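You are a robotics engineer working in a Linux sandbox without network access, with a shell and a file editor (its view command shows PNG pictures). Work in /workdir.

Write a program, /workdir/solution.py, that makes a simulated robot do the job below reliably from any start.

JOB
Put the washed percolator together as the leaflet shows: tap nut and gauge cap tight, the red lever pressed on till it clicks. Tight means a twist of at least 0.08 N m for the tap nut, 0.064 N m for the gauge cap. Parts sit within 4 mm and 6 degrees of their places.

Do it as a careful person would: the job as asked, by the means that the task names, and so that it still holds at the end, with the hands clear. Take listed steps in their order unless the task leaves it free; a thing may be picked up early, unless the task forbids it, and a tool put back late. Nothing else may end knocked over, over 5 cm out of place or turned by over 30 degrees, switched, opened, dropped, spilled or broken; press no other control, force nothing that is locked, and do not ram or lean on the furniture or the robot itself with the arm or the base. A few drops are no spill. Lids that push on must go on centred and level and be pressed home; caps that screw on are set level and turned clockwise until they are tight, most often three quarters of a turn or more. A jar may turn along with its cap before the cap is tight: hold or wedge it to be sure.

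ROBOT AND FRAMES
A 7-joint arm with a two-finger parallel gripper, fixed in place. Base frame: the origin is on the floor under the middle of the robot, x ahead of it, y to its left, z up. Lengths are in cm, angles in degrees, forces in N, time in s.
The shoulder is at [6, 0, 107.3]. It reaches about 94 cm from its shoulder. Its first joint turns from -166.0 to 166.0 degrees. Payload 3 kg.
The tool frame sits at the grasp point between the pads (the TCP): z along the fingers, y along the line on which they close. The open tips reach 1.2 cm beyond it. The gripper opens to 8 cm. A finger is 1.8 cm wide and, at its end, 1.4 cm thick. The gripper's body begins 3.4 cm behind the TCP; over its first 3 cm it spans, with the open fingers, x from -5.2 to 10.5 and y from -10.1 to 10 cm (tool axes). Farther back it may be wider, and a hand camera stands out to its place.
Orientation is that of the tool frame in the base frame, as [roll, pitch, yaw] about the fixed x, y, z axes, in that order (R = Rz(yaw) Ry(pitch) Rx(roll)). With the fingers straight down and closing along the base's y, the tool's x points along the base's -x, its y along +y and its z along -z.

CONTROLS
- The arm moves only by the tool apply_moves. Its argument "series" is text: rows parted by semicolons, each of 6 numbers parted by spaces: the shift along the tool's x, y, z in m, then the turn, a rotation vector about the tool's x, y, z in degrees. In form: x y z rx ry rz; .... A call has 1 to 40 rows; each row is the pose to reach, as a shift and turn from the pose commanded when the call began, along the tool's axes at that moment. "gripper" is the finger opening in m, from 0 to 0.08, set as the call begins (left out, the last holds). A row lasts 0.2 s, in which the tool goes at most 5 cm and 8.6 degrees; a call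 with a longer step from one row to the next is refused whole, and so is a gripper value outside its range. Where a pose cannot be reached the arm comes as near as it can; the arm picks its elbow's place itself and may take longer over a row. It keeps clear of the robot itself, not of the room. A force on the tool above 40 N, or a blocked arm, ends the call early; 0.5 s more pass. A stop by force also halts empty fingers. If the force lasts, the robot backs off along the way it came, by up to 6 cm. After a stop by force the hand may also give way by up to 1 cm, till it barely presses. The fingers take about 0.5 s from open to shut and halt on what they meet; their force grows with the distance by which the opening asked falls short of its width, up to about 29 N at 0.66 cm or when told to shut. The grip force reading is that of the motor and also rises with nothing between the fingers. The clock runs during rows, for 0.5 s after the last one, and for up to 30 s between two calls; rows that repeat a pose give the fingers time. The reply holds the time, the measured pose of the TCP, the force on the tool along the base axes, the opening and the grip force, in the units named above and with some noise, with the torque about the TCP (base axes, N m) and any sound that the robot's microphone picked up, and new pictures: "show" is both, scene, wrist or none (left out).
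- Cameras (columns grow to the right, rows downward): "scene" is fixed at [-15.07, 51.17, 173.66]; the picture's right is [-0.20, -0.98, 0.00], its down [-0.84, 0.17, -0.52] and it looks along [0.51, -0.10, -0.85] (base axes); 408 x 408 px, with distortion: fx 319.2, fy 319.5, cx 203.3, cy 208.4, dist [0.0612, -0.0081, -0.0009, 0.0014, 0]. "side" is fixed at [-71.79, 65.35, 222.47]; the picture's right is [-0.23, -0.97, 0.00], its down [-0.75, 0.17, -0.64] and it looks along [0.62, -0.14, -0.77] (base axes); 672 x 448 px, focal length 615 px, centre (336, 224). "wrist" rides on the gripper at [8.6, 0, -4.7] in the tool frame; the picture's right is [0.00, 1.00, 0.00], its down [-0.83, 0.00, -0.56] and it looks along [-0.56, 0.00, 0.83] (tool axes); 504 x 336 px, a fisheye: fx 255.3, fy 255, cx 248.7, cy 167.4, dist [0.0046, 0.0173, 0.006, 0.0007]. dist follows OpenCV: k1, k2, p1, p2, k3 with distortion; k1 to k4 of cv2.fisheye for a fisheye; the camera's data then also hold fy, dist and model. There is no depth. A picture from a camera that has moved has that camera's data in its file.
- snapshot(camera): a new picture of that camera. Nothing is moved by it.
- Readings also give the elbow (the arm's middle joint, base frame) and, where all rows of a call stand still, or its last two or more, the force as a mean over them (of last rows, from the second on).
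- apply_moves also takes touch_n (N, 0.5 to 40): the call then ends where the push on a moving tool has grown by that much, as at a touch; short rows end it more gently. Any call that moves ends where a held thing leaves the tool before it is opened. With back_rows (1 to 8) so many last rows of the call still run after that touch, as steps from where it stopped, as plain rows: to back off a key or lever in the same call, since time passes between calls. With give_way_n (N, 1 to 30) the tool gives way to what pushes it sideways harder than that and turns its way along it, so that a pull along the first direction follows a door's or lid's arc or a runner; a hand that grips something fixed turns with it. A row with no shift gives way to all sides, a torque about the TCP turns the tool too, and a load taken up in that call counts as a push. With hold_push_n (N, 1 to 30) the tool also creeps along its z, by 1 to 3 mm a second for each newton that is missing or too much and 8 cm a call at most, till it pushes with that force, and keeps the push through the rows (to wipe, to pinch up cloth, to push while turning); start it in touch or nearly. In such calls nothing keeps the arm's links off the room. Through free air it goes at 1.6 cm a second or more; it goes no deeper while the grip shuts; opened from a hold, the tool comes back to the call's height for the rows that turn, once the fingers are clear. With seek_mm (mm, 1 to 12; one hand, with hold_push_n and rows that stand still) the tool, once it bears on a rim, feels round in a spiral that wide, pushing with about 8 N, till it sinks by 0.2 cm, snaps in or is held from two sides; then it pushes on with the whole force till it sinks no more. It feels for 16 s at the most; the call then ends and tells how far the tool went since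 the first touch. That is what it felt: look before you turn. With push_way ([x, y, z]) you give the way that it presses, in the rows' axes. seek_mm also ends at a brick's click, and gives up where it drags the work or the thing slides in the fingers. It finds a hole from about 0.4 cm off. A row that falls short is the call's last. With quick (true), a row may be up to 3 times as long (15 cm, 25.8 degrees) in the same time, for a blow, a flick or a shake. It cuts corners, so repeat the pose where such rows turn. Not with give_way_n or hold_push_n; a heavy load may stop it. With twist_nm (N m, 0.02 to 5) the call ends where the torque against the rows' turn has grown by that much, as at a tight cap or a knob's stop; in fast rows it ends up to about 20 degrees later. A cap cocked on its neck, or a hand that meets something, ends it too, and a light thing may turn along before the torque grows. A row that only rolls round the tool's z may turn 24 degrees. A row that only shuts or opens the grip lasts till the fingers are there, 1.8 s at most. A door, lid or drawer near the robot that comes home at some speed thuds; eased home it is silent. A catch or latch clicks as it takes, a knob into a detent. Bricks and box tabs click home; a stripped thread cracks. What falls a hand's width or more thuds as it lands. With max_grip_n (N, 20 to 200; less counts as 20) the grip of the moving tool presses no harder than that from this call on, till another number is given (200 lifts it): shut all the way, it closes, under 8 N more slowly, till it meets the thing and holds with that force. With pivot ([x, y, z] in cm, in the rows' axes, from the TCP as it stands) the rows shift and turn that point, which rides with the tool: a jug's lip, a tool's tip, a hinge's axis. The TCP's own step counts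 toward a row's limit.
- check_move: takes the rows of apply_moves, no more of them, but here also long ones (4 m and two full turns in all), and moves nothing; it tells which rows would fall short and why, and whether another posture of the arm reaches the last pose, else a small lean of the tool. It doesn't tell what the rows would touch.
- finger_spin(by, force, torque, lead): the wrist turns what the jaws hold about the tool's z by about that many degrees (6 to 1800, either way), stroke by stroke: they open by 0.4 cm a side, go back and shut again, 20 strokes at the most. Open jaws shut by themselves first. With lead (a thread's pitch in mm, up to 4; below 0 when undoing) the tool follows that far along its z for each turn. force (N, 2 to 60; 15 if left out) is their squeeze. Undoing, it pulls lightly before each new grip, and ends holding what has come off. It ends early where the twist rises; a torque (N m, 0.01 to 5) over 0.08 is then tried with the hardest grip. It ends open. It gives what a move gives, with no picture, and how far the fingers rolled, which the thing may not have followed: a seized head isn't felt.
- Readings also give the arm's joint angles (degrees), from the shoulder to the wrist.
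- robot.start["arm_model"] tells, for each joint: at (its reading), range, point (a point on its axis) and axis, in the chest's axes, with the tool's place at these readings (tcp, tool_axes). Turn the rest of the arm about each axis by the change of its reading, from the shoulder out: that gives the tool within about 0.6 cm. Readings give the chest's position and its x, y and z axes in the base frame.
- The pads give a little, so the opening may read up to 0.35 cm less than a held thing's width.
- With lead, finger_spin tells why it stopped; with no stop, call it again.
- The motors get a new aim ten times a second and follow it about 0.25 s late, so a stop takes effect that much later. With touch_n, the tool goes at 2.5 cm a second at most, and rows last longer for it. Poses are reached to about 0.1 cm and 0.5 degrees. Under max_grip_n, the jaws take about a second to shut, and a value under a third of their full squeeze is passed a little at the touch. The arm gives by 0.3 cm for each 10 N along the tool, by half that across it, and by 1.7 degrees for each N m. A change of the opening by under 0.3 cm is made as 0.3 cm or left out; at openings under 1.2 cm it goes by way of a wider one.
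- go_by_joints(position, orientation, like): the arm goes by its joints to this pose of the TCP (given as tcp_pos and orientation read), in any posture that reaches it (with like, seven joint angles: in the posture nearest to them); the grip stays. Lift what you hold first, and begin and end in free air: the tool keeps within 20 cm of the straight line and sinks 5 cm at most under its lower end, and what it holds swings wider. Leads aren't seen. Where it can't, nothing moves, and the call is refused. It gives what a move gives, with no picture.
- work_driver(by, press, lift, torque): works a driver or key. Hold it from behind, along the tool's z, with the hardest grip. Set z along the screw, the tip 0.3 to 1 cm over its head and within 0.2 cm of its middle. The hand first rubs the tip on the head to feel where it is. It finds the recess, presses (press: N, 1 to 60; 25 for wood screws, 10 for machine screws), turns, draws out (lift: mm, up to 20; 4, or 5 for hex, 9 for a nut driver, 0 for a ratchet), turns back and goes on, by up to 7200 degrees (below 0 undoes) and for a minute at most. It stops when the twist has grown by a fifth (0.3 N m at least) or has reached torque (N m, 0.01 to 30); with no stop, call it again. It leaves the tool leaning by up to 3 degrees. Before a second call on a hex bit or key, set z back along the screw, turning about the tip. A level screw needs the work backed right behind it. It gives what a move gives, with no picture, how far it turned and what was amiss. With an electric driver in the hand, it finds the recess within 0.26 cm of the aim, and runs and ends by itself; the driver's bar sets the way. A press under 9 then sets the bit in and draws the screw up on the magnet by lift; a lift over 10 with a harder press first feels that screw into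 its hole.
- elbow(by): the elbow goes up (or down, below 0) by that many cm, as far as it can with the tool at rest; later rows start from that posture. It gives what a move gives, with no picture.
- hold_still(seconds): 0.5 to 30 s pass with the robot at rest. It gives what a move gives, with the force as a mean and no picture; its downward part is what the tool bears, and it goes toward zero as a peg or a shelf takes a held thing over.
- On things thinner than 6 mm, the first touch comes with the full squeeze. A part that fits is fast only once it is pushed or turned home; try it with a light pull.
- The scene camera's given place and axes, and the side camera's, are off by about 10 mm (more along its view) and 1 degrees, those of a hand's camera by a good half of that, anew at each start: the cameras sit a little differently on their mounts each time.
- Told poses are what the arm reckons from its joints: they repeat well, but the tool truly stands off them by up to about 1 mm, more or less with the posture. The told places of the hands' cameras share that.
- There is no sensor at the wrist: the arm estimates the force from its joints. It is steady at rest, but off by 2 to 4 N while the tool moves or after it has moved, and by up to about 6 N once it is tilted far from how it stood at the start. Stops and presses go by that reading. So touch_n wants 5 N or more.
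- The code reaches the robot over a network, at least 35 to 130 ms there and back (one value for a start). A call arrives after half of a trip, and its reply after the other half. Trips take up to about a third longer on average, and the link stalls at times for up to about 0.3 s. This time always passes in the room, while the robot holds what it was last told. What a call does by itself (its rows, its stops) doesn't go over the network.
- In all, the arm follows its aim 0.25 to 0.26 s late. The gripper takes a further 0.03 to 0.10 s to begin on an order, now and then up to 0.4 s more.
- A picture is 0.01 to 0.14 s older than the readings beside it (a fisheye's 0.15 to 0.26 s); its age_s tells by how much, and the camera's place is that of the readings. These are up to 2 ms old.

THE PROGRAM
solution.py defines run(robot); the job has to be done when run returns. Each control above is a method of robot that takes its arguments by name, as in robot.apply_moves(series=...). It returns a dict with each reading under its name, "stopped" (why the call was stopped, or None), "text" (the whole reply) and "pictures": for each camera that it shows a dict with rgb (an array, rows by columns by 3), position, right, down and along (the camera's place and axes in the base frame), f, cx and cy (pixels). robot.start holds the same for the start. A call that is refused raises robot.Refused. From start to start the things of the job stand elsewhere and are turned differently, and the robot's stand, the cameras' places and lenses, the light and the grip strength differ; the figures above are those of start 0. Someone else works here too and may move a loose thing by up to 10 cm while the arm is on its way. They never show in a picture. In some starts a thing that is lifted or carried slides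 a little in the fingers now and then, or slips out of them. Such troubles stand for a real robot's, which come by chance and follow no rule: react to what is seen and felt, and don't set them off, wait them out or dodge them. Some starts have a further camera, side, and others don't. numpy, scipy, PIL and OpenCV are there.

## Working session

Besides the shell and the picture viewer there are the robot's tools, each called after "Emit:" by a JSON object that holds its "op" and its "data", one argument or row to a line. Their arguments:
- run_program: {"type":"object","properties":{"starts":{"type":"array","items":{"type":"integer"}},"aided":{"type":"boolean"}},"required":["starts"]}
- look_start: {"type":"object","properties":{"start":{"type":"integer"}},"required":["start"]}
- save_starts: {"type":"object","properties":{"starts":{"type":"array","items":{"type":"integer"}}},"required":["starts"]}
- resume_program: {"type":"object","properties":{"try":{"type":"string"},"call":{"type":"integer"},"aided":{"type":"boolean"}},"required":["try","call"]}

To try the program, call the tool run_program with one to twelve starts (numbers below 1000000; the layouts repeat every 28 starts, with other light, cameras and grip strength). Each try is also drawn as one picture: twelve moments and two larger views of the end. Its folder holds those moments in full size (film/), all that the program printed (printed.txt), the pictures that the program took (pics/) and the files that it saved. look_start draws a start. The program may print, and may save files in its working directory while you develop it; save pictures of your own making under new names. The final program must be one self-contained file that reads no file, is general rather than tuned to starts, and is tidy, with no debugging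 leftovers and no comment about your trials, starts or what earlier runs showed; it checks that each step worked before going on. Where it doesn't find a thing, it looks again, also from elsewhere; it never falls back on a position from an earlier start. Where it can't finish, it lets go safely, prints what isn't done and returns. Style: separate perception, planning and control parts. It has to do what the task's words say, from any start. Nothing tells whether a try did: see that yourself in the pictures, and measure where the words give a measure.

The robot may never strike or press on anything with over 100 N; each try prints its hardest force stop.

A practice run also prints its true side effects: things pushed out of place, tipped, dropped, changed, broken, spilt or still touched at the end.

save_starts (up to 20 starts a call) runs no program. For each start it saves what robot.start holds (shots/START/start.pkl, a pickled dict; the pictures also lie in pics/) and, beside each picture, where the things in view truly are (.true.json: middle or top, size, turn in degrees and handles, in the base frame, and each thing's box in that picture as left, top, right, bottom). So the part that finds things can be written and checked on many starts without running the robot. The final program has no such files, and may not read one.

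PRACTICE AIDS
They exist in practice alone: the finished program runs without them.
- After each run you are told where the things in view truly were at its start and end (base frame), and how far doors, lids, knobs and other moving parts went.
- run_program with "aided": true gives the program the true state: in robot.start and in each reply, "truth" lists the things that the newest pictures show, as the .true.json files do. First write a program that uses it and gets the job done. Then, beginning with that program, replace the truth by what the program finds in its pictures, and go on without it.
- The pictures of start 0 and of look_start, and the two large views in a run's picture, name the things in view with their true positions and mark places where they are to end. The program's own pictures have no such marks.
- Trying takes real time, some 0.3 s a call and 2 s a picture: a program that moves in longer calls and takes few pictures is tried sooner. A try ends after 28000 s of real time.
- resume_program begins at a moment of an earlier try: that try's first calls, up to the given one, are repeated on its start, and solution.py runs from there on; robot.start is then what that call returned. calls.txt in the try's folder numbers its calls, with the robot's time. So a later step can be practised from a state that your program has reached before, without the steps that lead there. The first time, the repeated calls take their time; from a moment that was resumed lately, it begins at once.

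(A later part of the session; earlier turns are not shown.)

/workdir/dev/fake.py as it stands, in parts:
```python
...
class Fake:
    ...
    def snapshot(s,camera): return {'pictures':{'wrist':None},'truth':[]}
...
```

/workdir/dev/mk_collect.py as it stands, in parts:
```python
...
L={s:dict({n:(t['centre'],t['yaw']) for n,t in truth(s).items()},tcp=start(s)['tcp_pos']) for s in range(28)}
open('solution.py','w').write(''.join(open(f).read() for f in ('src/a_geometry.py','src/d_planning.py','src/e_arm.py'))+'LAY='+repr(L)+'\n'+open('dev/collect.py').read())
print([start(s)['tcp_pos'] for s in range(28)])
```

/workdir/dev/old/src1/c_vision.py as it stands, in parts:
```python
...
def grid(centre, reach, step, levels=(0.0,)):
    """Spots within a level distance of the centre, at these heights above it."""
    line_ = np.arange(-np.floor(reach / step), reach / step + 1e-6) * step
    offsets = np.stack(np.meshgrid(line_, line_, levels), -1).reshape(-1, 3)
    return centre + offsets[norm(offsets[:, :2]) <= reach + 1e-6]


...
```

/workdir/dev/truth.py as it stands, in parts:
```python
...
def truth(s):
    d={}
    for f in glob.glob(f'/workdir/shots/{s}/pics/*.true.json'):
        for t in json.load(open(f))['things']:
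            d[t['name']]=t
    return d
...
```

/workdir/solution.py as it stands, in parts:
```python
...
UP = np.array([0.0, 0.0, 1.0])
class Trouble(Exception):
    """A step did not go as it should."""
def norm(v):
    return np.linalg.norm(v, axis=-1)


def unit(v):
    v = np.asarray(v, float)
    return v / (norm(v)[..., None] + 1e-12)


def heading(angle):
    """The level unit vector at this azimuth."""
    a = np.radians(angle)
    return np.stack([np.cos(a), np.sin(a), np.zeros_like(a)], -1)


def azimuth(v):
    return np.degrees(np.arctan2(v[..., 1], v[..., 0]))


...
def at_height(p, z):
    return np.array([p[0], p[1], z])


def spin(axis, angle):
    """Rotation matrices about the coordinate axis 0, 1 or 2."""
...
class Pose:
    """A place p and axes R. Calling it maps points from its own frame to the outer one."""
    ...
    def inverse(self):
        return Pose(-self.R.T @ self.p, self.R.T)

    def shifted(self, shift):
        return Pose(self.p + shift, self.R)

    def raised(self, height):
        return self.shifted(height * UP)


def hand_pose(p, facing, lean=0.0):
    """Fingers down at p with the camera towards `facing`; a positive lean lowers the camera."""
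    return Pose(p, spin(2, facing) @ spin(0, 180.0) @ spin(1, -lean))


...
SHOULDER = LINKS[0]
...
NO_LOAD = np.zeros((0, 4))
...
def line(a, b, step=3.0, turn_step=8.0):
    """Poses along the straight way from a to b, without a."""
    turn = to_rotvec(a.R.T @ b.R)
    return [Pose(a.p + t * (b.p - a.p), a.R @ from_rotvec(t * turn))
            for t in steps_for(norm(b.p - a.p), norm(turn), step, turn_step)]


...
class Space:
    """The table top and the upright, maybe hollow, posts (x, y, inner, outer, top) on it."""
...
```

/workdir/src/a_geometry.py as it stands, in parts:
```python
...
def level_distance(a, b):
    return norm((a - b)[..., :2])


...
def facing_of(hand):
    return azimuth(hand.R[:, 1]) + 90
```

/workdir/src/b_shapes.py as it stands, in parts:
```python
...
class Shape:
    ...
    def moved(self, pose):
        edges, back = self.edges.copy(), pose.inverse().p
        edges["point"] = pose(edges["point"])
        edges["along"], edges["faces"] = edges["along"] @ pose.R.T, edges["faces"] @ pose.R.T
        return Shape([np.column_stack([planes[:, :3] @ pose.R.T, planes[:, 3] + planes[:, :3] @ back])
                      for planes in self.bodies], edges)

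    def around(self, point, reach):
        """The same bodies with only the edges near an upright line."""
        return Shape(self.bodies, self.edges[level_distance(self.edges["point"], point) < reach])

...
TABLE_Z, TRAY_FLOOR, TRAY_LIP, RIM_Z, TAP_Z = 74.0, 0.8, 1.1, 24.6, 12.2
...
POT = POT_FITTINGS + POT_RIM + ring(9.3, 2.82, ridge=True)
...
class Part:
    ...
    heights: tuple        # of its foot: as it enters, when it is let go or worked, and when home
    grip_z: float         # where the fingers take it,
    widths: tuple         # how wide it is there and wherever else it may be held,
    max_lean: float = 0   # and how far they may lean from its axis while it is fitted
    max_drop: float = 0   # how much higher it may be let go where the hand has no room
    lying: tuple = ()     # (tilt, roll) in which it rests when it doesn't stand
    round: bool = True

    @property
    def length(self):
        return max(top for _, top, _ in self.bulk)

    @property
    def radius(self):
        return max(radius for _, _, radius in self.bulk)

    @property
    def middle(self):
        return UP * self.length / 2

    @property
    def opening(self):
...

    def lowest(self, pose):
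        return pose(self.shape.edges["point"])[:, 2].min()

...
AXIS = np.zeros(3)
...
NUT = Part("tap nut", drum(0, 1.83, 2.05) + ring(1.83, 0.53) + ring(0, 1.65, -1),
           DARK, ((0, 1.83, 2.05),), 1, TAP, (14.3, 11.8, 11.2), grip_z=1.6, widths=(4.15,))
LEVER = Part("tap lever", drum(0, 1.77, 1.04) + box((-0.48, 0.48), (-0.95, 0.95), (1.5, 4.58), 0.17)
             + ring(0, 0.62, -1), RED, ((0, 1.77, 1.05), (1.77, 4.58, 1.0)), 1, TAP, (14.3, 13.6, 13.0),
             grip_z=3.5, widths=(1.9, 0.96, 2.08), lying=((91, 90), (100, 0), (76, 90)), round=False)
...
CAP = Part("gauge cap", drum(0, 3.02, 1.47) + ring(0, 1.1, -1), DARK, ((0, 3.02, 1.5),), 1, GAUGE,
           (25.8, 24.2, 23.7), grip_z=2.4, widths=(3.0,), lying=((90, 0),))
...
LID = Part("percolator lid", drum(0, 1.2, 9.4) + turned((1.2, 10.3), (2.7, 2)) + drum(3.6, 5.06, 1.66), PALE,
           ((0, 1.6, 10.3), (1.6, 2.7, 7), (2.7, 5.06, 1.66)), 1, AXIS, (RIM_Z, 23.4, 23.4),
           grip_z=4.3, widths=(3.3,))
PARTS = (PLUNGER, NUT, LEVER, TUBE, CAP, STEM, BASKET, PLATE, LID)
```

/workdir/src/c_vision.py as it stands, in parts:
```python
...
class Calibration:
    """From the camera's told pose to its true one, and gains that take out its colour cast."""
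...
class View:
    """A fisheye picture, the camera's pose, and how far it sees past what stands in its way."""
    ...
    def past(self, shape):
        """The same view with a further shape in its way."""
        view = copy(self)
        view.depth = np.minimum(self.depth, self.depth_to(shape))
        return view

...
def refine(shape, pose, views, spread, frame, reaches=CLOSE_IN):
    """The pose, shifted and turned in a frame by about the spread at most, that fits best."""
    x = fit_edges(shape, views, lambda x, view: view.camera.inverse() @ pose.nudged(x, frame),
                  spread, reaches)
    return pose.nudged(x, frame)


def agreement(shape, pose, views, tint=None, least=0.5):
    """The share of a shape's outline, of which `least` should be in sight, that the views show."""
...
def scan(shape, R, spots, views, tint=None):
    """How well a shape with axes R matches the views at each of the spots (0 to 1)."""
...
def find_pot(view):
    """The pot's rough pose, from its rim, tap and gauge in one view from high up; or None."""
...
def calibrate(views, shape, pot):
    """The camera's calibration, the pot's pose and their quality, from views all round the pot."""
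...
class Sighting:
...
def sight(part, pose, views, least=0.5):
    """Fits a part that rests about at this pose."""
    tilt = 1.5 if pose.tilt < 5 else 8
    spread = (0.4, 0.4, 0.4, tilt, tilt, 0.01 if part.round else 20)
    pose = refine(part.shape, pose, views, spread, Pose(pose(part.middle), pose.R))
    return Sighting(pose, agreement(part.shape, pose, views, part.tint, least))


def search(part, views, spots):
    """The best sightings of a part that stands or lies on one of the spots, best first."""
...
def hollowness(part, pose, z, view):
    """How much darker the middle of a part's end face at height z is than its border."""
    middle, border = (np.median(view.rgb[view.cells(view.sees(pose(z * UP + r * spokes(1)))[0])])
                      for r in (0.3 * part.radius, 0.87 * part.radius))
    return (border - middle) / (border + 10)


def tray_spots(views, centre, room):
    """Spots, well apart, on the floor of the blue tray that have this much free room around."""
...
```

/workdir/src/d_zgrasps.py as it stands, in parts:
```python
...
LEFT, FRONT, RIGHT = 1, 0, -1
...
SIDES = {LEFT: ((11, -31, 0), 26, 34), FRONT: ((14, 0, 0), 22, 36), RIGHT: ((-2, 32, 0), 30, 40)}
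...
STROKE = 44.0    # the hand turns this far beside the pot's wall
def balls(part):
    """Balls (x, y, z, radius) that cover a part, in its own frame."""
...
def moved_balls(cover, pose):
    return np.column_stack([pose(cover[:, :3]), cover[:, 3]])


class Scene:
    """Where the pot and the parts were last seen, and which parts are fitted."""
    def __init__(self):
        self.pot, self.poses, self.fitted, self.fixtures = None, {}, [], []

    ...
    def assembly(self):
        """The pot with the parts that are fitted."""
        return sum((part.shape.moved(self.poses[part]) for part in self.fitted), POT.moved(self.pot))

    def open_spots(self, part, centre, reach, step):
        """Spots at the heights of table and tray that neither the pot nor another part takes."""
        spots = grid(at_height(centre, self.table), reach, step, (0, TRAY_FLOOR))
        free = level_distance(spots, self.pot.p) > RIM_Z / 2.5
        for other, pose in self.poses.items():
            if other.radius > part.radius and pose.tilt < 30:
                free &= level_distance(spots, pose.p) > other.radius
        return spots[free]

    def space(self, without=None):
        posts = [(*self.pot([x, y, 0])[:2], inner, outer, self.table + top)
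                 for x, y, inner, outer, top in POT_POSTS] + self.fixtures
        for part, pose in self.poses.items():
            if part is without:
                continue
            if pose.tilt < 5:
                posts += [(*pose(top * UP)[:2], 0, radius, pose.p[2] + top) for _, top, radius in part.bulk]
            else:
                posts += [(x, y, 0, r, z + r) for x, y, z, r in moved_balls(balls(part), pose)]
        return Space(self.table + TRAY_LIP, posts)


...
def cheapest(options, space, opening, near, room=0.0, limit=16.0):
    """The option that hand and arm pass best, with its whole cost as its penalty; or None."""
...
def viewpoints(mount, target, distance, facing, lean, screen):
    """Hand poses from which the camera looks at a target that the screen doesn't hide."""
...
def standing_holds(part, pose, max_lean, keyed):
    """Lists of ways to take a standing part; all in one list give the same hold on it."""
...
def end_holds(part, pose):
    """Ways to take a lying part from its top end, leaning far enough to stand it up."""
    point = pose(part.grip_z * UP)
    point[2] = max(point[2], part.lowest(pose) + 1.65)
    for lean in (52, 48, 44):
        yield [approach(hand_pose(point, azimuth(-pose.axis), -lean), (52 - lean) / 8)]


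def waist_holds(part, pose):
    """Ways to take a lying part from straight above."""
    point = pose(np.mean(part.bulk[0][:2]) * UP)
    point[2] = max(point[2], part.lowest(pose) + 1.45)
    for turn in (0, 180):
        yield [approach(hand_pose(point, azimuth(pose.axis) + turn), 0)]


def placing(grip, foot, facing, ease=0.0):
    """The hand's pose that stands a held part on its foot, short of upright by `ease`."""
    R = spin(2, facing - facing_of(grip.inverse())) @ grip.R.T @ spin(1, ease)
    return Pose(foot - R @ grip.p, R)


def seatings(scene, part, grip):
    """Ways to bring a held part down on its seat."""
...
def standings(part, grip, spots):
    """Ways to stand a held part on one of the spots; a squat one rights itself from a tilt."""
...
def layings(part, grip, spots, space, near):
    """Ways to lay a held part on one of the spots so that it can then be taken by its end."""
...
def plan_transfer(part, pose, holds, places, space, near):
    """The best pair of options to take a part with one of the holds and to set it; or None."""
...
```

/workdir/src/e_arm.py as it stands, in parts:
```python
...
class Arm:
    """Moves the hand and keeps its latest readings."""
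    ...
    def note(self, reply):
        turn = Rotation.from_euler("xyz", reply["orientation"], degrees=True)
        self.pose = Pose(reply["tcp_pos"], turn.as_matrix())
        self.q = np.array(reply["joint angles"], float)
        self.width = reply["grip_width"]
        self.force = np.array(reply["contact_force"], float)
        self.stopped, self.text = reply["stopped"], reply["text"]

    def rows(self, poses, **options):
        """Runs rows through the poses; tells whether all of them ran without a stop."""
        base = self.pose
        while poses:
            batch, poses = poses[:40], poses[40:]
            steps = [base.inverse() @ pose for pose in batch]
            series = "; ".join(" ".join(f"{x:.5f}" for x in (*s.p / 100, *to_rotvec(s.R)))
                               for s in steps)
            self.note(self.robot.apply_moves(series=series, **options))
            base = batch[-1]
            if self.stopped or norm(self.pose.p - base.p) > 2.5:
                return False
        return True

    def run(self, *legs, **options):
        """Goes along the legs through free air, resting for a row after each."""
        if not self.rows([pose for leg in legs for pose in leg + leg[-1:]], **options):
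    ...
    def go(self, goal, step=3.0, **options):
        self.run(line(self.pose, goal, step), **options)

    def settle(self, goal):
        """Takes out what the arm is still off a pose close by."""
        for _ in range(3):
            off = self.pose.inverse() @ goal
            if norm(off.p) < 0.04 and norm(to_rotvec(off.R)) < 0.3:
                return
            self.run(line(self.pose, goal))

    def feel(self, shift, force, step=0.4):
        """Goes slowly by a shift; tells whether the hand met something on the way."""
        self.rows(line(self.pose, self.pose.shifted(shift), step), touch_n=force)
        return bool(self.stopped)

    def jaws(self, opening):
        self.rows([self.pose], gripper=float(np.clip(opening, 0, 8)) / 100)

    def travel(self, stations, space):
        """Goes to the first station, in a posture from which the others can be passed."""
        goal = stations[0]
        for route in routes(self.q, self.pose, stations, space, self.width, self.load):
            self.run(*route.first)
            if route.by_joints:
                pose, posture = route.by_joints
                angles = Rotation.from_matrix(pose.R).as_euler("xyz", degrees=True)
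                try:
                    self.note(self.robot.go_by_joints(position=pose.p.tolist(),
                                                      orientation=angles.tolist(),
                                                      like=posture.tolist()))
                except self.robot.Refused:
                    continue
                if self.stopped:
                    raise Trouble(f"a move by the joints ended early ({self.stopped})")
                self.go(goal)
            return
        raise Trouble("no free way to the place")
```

```bash
cd /workdir; cat >> src/c_vision.py <<'E'
def search_seat(part, views, home, rise):
    """The best sighting of a part at its seat, or up to `rise` above it."""
    feet = grid(home.p, 0.3 * part.radius + 0.1, 0.15, np.arange(-0.3, rise, 0.25))
    scores, found = scan(part.shape, home.R, feet, views, part.tint), [sight(part, home, views, 0.1)]
    for _ in range(4):
        best = feet[scores.argmax()]
        found.append(sight(part, Pose(best, home.R), views, 0.1))
        scores[norm(feet - best) < 0.7] = 0
    return max(found, key=lambda sighting: sighting.quality)


def centred(part, grip):
    """A part's pose in the hand's frame once the pads have pushed it to the middle and squared it."""
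    axis, across = unit(grip.axis * [1, 0, 1]), np.array([0.0, 1.0, 0.0])
    R = np.column_stack([np.cross(across, axis), across, axis])
    R = R @ spin(2, 90 * np.round(azimuth((R.T @ grip.R)[:, 0]) / 90))
    held = -grip.p @ grip.axis
    return Pose(grip(held * UP) * [1, 0, 1] - held * axis, R)


def sight_held(part, view, grip):
    """Where a part now sits between the fingers, in the hand's frame, and how sure that is."""
    def fitted(guess, spread):
        pose = refine(part.shape, view.hand @ guess, [view], spread, view.hand)
        return Sighting(view.hand.inverse() @ pose, agreement(part.shape, pose, [view], part.tint, 0.25))

    kept = fitted(grip, (0.05, 0.05, 0.15, 0.4, 1.0, 0.01))
    slides = [(x, 0, z) for x in np.arange(-1, 1.01, 0.1) for z in np.arange(-1, 2.01, 0.1)]
    guesses = []
    for tilt in np.arange(-24, 25, 3 if part.length < 10 else 1):
        turned_grip = Pose(R=spin(1, tilt)) @ grip
        feet = view.hand(turned_grip.p + slides)
        scores = scan(part.shape, view.hand.R @ turned_grip.R, feet, [view], part.tint)
        guesses.append(Sighting(turned_grip.shifted(slides[scores.argmax()]), scores.max()))
    guesses.sort(key=lambda guess: -guess.quality)
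    slid = max((fitted(guess.pose, (0.3, 0.05, 0.3, 0.4, 4, 0.01)) for guess in guesses[:4]),
               key=lambda sighting: sighting.quality)
    return slid if slid.quality > kept.quality + 0.15 else kept


E
cat > src/f_eye.py <<'E'
# ======================================================================================
# Control: looking
# ======================================================================================

LIKELY, SURE = 0.45, 0.55


def calibration_poses(pot):
    """Hand poses round the pot, rolled and leant so that the camera's mount shows in the pictures."""
    return [pot @ hand_pose(p, facing, lean) for p, facing, lean in (
        ((7, 0, 37.6), -90, 0), ((7, 0, 37.6), 0, 0), ((7, 0, 37.6), 90, 0), ((15, 0, 31.6), 50, 0),
        ((15, 0, 31.6), -50, 0), ((9.9, -11.2, 32.3), -80, 20), ((4.9, 0, 36), 0, -30))]


class Eye:
    """Takes the hand camera to where it sees things, and keeps the scene up to date."""

    def __init__(self, robot, arm, scene):
        self.robot, self.arm, self.scene = robot, arm, scene
        self.calibration, self.mount = Calibration(), None

    def view(self):
        picture = self.robot.snapshot(camera="wrist")["pictures"]["wrist"]
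        view = View(picture, self.arm.pose, self.arm.width, self.calibration)
        self.mount = view.hand.inverse() @ view.camera
        return view

    def views_from(self, hands, space):
        """Views from those of the hand poses that the arm can get to."""
        views = []
        for hand in hands:
            if self.arm.travel([hand], space, must=False):
                views.append(self.view())
        return views

    def survey(self):
        """Finds the pot from high up and calibrates the camera on it."""
        scene, high = self.scene, Space(TABLE_Z + RIM_Z + 4.5, [])
        self.arm.go(self.arm.pose.raised(max(0, high.floor + 12 - self.arm.pose.p[2])))
        for way in (25, -15, 65, 5, 45):
            self.calibration = Calibration()
            views = self.views_from([hand_pose(at_height(SHOULDER + 42 * heading(way), 122), way + 180)], high)
            rough = views and find_pot(views[0])
            if rough:
                views += self.views_from(calibration_poses(rough), Space(rough.p[2] + RIM_Z + 1.5, []))
                self.calibration, pot, quality = calibrate(views, POT, rough)
                if len(views) >= 6 and quality > 0.62:
                    self.mount = views[0].hand.inverse() @ views[0].told @ self.calibration.correction
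                    for part in scene.fitted:
                        scene.poses[part] = pot @ scene.pot.inverse() @ scene.poses[part]
                    scene.pot = pot
                    return
        raise Trouble("the percolator was not found")

    def look(self, target, distance, lean=0, turns=(40, -40)):
        """Views of a target from the robot's side of it, turned by these angles."""
        space, screen, views = self.scene.space(), self.scene.assembly(), []
        for turn in turns:
            options = viewpoints(self.mount, target, distance, azimuth(SHOULDER - target) + turn, lean, screen)
            option = cheapest(options, space, self.arm.width, self.arm.q, room=1.5)
            views += self.views_from(option.stations if option else [], space)
        return [view.past(screen) for view in views]

    def overview(self, side, turns=(35, -35)):
        """Views of the table on one side of the pot, and its middle and reach."""
        middle, reach, distance = SIDES[side]
        centre = self.scene.pot(np.array(middle) + UP)
        return self.look(centre, distance, -15 if side == LEFT else 0, turns), centre, reach

    def take_stock(self):
        """Notes where the parts are, the wide ones first, so that the arm can keep clear of them."""
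        for side in (LEFT, RIGHT):
            views, centre, reach = self.overview(side)
            for part in sorted(PARTS, key=lambda part: -part.radius):
                if part.side == side and views:
                    found = search(part, views, self.scene.open_spots(part, centre, reach, 0.4))
                    if found and found[0].quality > SURE:
                        self.scene.poses[part] = found[0].pose
        for part in PARTS:
            if part not in self.scene.poses:
                self.locate(part)

    def guesses(self, part):
        """Where a loose part may be: where it was, else wherever new views suggest."""
        if part in self.scene.poses:
            yield self.scene.poses[part]
            del self.scene.poses[part]
        for turns, side in product(((35, -35), (0, 90, -90)), (part.side, FRONT, -part.side)):
            views, centre, reach = self.overview(side, turns)
            found = search(part, views, self.scene.open_spots(part, centre, reach, 0.4)) if views else []
            while found and found[0].quality > LIKELY:
                best = found[0].pose
                self.scene.poses[part] = best
                yield best
                del self.scene.poses[part]
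                found = [s for s in found if level_distance(s.pose(part.middle), best(part.middle)) > 2]

    def locate(self, part):
        """The pose of a loose part, from close by."""
        for guess in self.guesses(part):
            middle = guess(part.middle)
            views = self.look(middle, part.distance)
            if len(views) < 2:
                views += self.look(middle, part.distance, turns=(0, 90, -90))
            found = search(part, views, grid(at_height(middle, self.scene.table), 1.6, 0.2, (0, TRAY_FLOOR)))
            if found and found[0].quality > SURE:
                pose = found[0].pose
                if part is CAP and pose.tilt > 45:
                    pose = self.open_end_down(part, pose)
                self.scene.poses[part] = pose = squared(part, pose)
                return pose
        raise Trouble(f"the {part.name} was not found")

    def open_end_down(self, part, pose):
        """The pose of a lying part whose ends look alike from above, with its foot at the open one."""
        hollow = []
        for z, way in ((0, -pose.axis), (part.length, pose.axis)):
            end = pose(z * UP)
            views = self.look(end, part.distance, 20, [azimuth(way) - azimuth(SHOULDER - end)])
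            hollow.append(hollowness(part, pose, z, views[0]) if views else 0.15)
        return pose if hollow[0] > hollow[1] else pose @ Pose(part.length * UP, spin(1, 180))

    def confirm(self, part, pose):
        """The part's pose as the camera sees it from here, just before it is taken."""
        view = self.view().past(self.scene.assembly())
        seen = refine(part.shape, pose, [view], (0.15, 0.15, 0.02, 0.01, 0.01, 0.01), Pose(pose.p))
        if agreement(part.shape, seen, [view], part.tint, 0.25) < LIKELY - 0.1:
            raise Trouble(f"the {part.name} is no longer where it was")
        return seen

    def on_seat(self, part, turn):
        """The pose of a part that was let go on its seat, or None if it isn't there."""
        entry, _, home = part.heights
        seat = Pose(self.scene.seat(part, home), spin(2, turn))
        views = self.look(seat(part.length * UP), part.distance)
        found = search_seat(part, views, seat, min(entry - home + 1, 9))
        return found.pose if found.quality > LIKELY else None


E
cat > src/g_job.py <<'E'
# ======================================================================================
# Control: the job
# ======================================================================================

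TOUCH, PRESS = 8.0, 30.0
TIGHT_TWIST, PITCH = 0.12, 3.0    # N m, and mm for each turn
SEARCH = [np.zeros(3)] + [radius * heading(way) for radius, count in ((0.1, 5), (0.22, 8))
                          for way in np.arange(count) * 360 / count]


class Job:
    """The leaflet's steps."""

    def __init__(self, robot):
        self.robot, self.arm, self.scene = robot, Arm(robot), Scene()
        self.eye = Eye(robot, self.arm, self.scene)
        self.grip = None

    # Taking and setting down

    def hold(self, part, grip):
        self.scene.held, self.grip = part, grip
        self.arm.load = moved_balls(balls(part), grip) if part else NO_LOAD

    def pick(self, part, pose, take):
        arm = self.arm
        arm.travel(take.stations, self.scene.space(without=part), opening=part.opening)
        seen = self.eye.confirm(part, pose)
        hand = take.hand.shifted(seen.p - pose.p)
        arm.settle(take.stations[0].shifted(seen.p - pose.p))
        if arm.feel(hand, TOUCH) > (0.35 if pose.tilt < 30 else 1.0):
            raise Trouble(f"the fingers met something on the way to the {part.name}")
        grip = centred(part, arm.pose.inverse() @ seen)
        arm.jaws(0)
        if min(abs(arm.width + 0.1 - width) for width in part.widths) > 0.3:
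            raise Trouble(f"the fingers missed the {part.name}")
        del self.scene.poses[part]
        self.hold(part, grip)
        arm.go(arm.pose.raised(5), step=1.2)
        self.check_hold(self.eye.view())

    def check_hold(self, view):
        part = self.scene.held
        found = sight_held(part, view, self.grip)
        if self.arm.width < min(part.widths) / 2:
            raise Trouble(f"the {part.name} slipped out of the fingers")
        self.hold(part, found.pose)

    def let_go(self):
        part = self.scene.held
        self.scene.poses[part] = self.arm.pose @ self.grip
        self.arm.jaws(self.arm.width + 1.6)
        self.hold(None, None)

    def set_down(self, put):
        self.arm.travel(put.stations, self.scene.space())
        self.arm.feel(put.hand.raised(0.05), TOUCH)
        self.let_go()
        self.arm.go(put.stations[2], step=1.2)

    def rearrange(self, part, pose):
        """Brings a part that can't be fitted as it is nearer to standing upright on the blue tray."""
        scene, near = self.scene, self.arm.q
        views, centre, _ = self.eye.overview(LEFT)
        spots = tray_spots(views, at_height(centre, scene.table + TRAY_FLOOR), 3.0)
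        space = scene.space(without=part)
        flat = abs(part.lowest(pose) - scene.table - TRAY_FLOOR) < 0.3 and pose.tilt > 84
        upright = (lambda grip: standings(part, grip, spots))
        if pose.tilt < 30:
            ways = [(standing_holds(part, pose, 45, False), upright)]
        else:
            ways = [(end_holds(part, pose), upright),
                    (waist_holds(part, pose), lambda grip: layings(part, grip, spots, space, near))]
        for holds, places in ways if flat else ways[::-1]:
            plan = plan_transfer(part, pose, holds, places, space, near)
            if plan:
                self.pick(part, pose, plan[0])
                return self.set_down(plan[1])
        raise Trouble(f"no way to take the {part.name}")

    # Fitting

    def fetch(self, part):
        """Takes a part so that it can be fitted; returns the way to its seat."""
        for _ in range(5):
            pose = self.eye.locate(part)
            if pose.tilt < 30:
                holds = standing_holds(part, pose, part.max_lean, True)
            else:
                holds = end_holds(part, pose) if part.max_lean > 40 else []
            plan = plan_transfer(part, pose, holds, lambda grip: seatings(self.scene, part, grip),
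                                 self.scene.space(without=part), self.arm.q)
            if plan:
                self.pick(part, pose, plan[0])
                return
            self.rearrange(part, pose)
        raise Trouble(f"the {part.name} would not stand")

    def aim(self, part):
        """Carries the held part over its seat; returns the hand's pose that sets it there."""
        scene, arm = self.scene, self.arm
        space = scene.space()
        put = cheapest(seatings(scene, part, self.grip), space, part.opening, arm.q)
        if not put:
            raise Trouble(f"no way to the {part.name}'s seat")
        foot = (put.hand @ self.grip).p
        arm.travel(put.stations, space)
        view = self.eye.view()
        self.check_hold(view)
        if part.site.any():
            foot = foot + seat_shift(scene.assembly().around(foot, 3), view.past(part.shape.moved(view.hand @ self.grip)))
        return placing(self.grip, foot, facing_of(put.hand))

    def insert(self, part, goal, slack):
        """Lowers the held part to the goal, trying round about wherever it is held up."""
        arm, depth = self.arm, part.heights[0] - part.heights[1]
        arm.go(goal.raised(depth + 0.5))
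        lowest, centre, tries = depth + 0.5, goal, iter(SEARCH)
        while (offset := next(tries, None)) is not None:
            arm.settle(centre.shifted(offset).raised(lowest))
            left = arm.feel(centre.shifted(offset), TOUCH, slow=1.2)
            if left < slack:
                return
            if left < lowest - 1.0:
                centre, tries = centre.shifted(offset), iter(SEARCH[1:])
            lowest = left + 0.4
            arm.go(arm.pose.raised(0.5))
        raise Trouble(f"the {part.name} does not go on")

    def screw(self, part, stroke, strokes):
        """Turns a part clockwise until the twist has risen twice in a row."""
        arm, tight = self.arm, 0
        facing = facing_of(arm.pose)
        self.scene.poses[part] = arm.pose @ self.grip
        self.hold(None, None)
        for _ in range(strokes):
            arm.note(self.robot.finger_spin(by=stroke, force=15, torque=TIGHT_TWIST, lead=PITCH))
            tight = tight + 1 if "twist" in (arm.stopped or "") else 0
            if tight == 2:
                return
            if stroke == STROKE:
                arm.go(hand_pose(arm.pose.p, facing))
        raise Trouble(f"the {part.name} does not get tight")

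    def press(self, part):
        self.arm.feel(self.arm.pose.raised(-1.8), PRESS, slow=2)

    def fit(self, part):
        arm = self.arm
        self.fetch(part)
        goal = self.aim(part)
        self.insert(part, goal, 0.5)
        if part in (NUT, CAP):
            arm.feel(goal.raised(-0.8), TOUCH, slow=2)
            self.screw(part, *((STROKE, 30) if part is NUT else (720, 6)))
        else:
            if part in (LEVER, LID):
                self.press(part)
            self.let_go()
        turn = azimuth(self.scene.poses[part].R[:, 0])
        arm.go(arm.pose.raised(4), step=1.2)
        pose = self.eye.on_seat(part, turn)
        self.scene.poses[part] = pose
        self.scene.fitted.append(part)


def run(robot):
    job = Job(robot)
    try:
        job.eye.survey()
        job.eye.take_stock()
        for part in PARTS:
            job.fit(part)
    except Trouble as trouble:
        print(trouble)
E
python3 - <<'E'
s=open('src/c_vision.py').read()
s+='''def seat_shift(shape, view):
    """How far, on the level, the fitting that a part goes on stands off where it is thought to be."""
    seen = refine(shape, Pose(), [view], (0.15, 0.15, 0.02, 1e-3, 1e-3, 1e-3), Pose())
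    if agreement(shape, seen, [view], least=0.25) < 0.3:
        raise Trouble("the percolator is no longer where it was")
    return seen.p


def squared(part, pose):
    """The pose set exactly upright, if a short part's tilt is too small to be told."""
    if part.length > 10 or pose.tilt > 3:
        return pose
    return Pose(pose(part.grip_z * UP) - part.grip_z * UP, spin(2, azimuth(pose.R[:, 0])))


'''
open('src/c_vision.py','w').write(s)
s=open('src/b_shapes.py').read()
s=s.replace('''    def lowest(self, pose):''','''    @property
    def distance(self):
        """From how far the camera sees it best."""
        return 13 + 0.55 * max(self.length, 2 * self.radius)

    def lowest(self, pose):''')
open('src/b_shapes.py','w').write(s)
s=open('src/d_zgrasps.py').read()
s=s.replace('''        self.pot, self.poses, self.fitted, self.fixtures = None, {}, [], []''','''        self.pot, self.held = None, None
        self.poses, self.fitted, self.fixtures = {}, [], []''')
s=s.replace('''        return Space(self.table + TRAY_LIP, posts)''','''        unseen = [part.length for part in PARTS if part not in self.poses and part is not self.held]
        return Space(self.table + TRAY_LIP + max(unseen, default=0), posts)''')
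s=s.replace("RIM_Z / 2.5","10")
open('src/d_zgrasps.py','w').write(s)
s=open('src/e_arm.py').read()
a=s.index("    def feel("); b=s.index("    def jaws(")
s=s[:a]+'''    def feel(self, goal, force, slow=0.0):
        """Goes to a goal, the first `slow` cm very gently, until a touch; tells how far it is off."""
        length = norm(goal.p - self.pose.p)
        bend = Pose(self.pose.p + min(1, slow / (length + 1e-6)) * (goal.p - self.pose.p), goal.R)
        self.rows(line(self.pose, bend, 0.2) + line(bend, goal, 0.45), touch_n=force)
        return norm(goal.p - self.pose.p)

'''+s[b:]
s=s.replace('''    def travel(self, stations, space):
        """Goes to the first station, in a posture from which the others can be passed."""
        goal = stations[0]
''','''    def travel(self, stations, space, opening=None, must=True):
        """Goes to the first station, in a posture from which the others can be passed."""
        goal = stations[0]
        if opening:
            self.jaws(opening)
''').replace('''            return
        raise Trouble("no free way to the place")''','''            return True
        if must:
            raise Trouble("no free way to the place")
        return False''')
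open('src/e_arm.py','w').write(s)
E
cat > dev/tail.py <<'E'


# ---------------------------------------------------------------- dev tracing
import pickle, re, time as _time, traceback
_LOG=[]; _T=open('trace.txt','w'); _depth=[0]; _S={}
def _w(*a): _T.write(' '*_depth[0]+' '.join(str(x) for x in a)+'\n'); _T.flush()
def _f(v,n=2): return '['+' '.join(f'{x:.{n}f}' for x in v)+']'
def _pp(P,rel=True):
    pot=_S['job'].scene.pot if rel else None
    Q=pot.inverse()@P if pot is not None else P
    return _f(Q.p)+' t%.1f y%.0f'%(Q.tilt,azimuth(Q.R[:,0]) if Q.tilt<45 else azimuth(Q.axis))
def _gp(G): return _f(G.p)+' lean %.1f side %.1f'%(np.degrees(np.arctan2(G.axis[0],-G.axis[2])),np.degrees(np.arcsin(G.axis[1])))
class _Proxy:
    def __init__(s,r): s.r=r; s.Refused=r.Refused; s.start=r.start; s.n=0; s.truth={}; _LOG.append(('start',{},r.start))
    def __getattr__(s,name):
        def call(**k):
            s.n+=1
            try: rep=getattr(s.r,name)(**k)
            except s.Refused as e: _LOG.append((name,k,e.args)); _w('#%d'%s.n,name,'REFUSED',e); raise
            _LOG.append((name,k,rep))
            for t in rep.get('truth') or []: s.truth[t['name']]=t
            if name!='snapshot':
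                o={a:b for a,b in k.items() if a not in('series','position','orientation','like')}
                snd=[l for l in rep['text'].split('\n') if re.search('sound|heard|click|thud|crack|microph',l)]
                if o or rep['stopped'] or snd or name!='apply_moves':
                    pot=_S['job'].scene.pot; p=np.array(rep['tcp_pos']); p=pot.inverse()(p) if pot is not None else p
                    _w('#%d %.0fs'%(s.n,rep['time']),name[:6],*[f'{a}={b:.3g}' for a,b in o.items() if np.isscalar(b)],_f(p),'F',_f(rep['contact_force'],0),'w%.2f'%rep['grip_width'],(rep['stopped'] or '')[:90],*snd)
            return rep
        return call
def _wrap(owner,name,show=None,head=None):
    f=owner[name] if isinstance(owner,dict) else getattr(owner,name)
    def g(*a,**k):
        if head: _w('>',name,head(*a),'#%d'%_S['robot'].n); _depth[0]+=1
        try: r=f(*a,**k)
        except Trouble as e: _w('!!',name,e); raise
        finally:
            if head: _depth[0]-=1
        if show: _w('=',name,show(r,*a))
        return r
    if isinstance(owner,dict): owner[name]=g
    else: setattr(owner,name,g)
_G=globals()
def _tr(part):
    t=_S['robot'].truth.get(part.name)
    return '' if not t else ' truth %s z%.1f t%d'%(_f(_S['job'].scene.pot.inverse()(np.array(t['centre']))[:2],1),t['foot_top_z'][0]-74,t['tilt'])
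_wrap(_G,'calibrate',lambda r,*a:'%d views q%.2f %s'%(len(a[0]),r[2],_pp(r[1],False)))
_wrap(_G,'search',lambda r,p,v,*a:'%s %dv '%(p.name,len(v))+('q%.2f %s'%(r[0].quality,_pp(r[0].pose)) if r else 'none')+_tr(p))
_wrap(_G,'search_seat',lambda r,p,v,*a:'%s %dv q%.2f %s'%(p.name,len(v),r.quality,_pp(r.pose))+_tr(p))
_wrap(_G,'sight_held',lambda r,p,v,g:'q%.2f %s was %s'%(r.quality,_gp(r.pose),_gp(g)))
_wrap(_G,'seat_shift',lambda r,*a:_f(r))
_wrap(_G,'hollowness',lambda r,*a:'%.2f'%r)
_wrap(_G,'tray_spots',lambda r,*a:len(r))
_wrap(_G,'plan_transfer',lambda r,*a:'none' if not r else ' '.join('%.1f %s'%(o.penalty,_pp(o.hand)) for o in r))
_wrap(Eye,'confirm',lambda r,s,p,P:_f(r.p-P.p))
for _n in ('fit','pick','rearrange','insert','screw','press','recover','aim'):
    if hasattr(Job,_n): _wrap(Job,_n,head=lambda s,p=None,*a:getattr(p,'name',''))
_init=Job.__init__
def _i(s,r): _S['job']=s; _init(s,r)
Job.__init__=_i
_run=run
def run(robot):
    _S['robot']=_Proxy(robot); t0=_time.process_time()
    try: _run(_S['robot'])
    except Exception: _w(traceback.format_exc()); print('CRASH',traceback.format_exc()[-300:])
    finally:
        _w('cpu %.0f'%(_time.process_time()-t0))
        if not hasattr(robot,'replay'): pickle.dump(_LOG,open('log.pkl','wb'))
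E
cat > dev/build.sh <<'E'
#!/bin/bash
cd /workdir; LC_ALL=C; cat $(ls src/*.py | sort) > solution.py
[ "$1" = final ] || cat dev/tail.py >> solution.py
python3 -m py_compile solution.py && wc -l solution.py
E
chmod +x dev/build.sh; dev/build.sh; python3 - <<'E'
exec(open('/workdir/dev/v0.py').read())
pot=Pose([50,30,74],spin(2,-150)); m=Pose([8.565,0,-4.778],Rotation.from_matrix(np.array([[0,1,0],[-.8267,0,-.5627],[-.5627,0,.8267]]).T).as_matrix())
for f,l in((-80,20),(0,-30)):
    h=hand_pose(AXIS,f,l); print(np.array([8,0,18.6])-(h@m)(26*UP))
E
```

```text
1551 solution.py
[  9.98 -11.24  32.23]
[ 4.89  0.   36.11]
```

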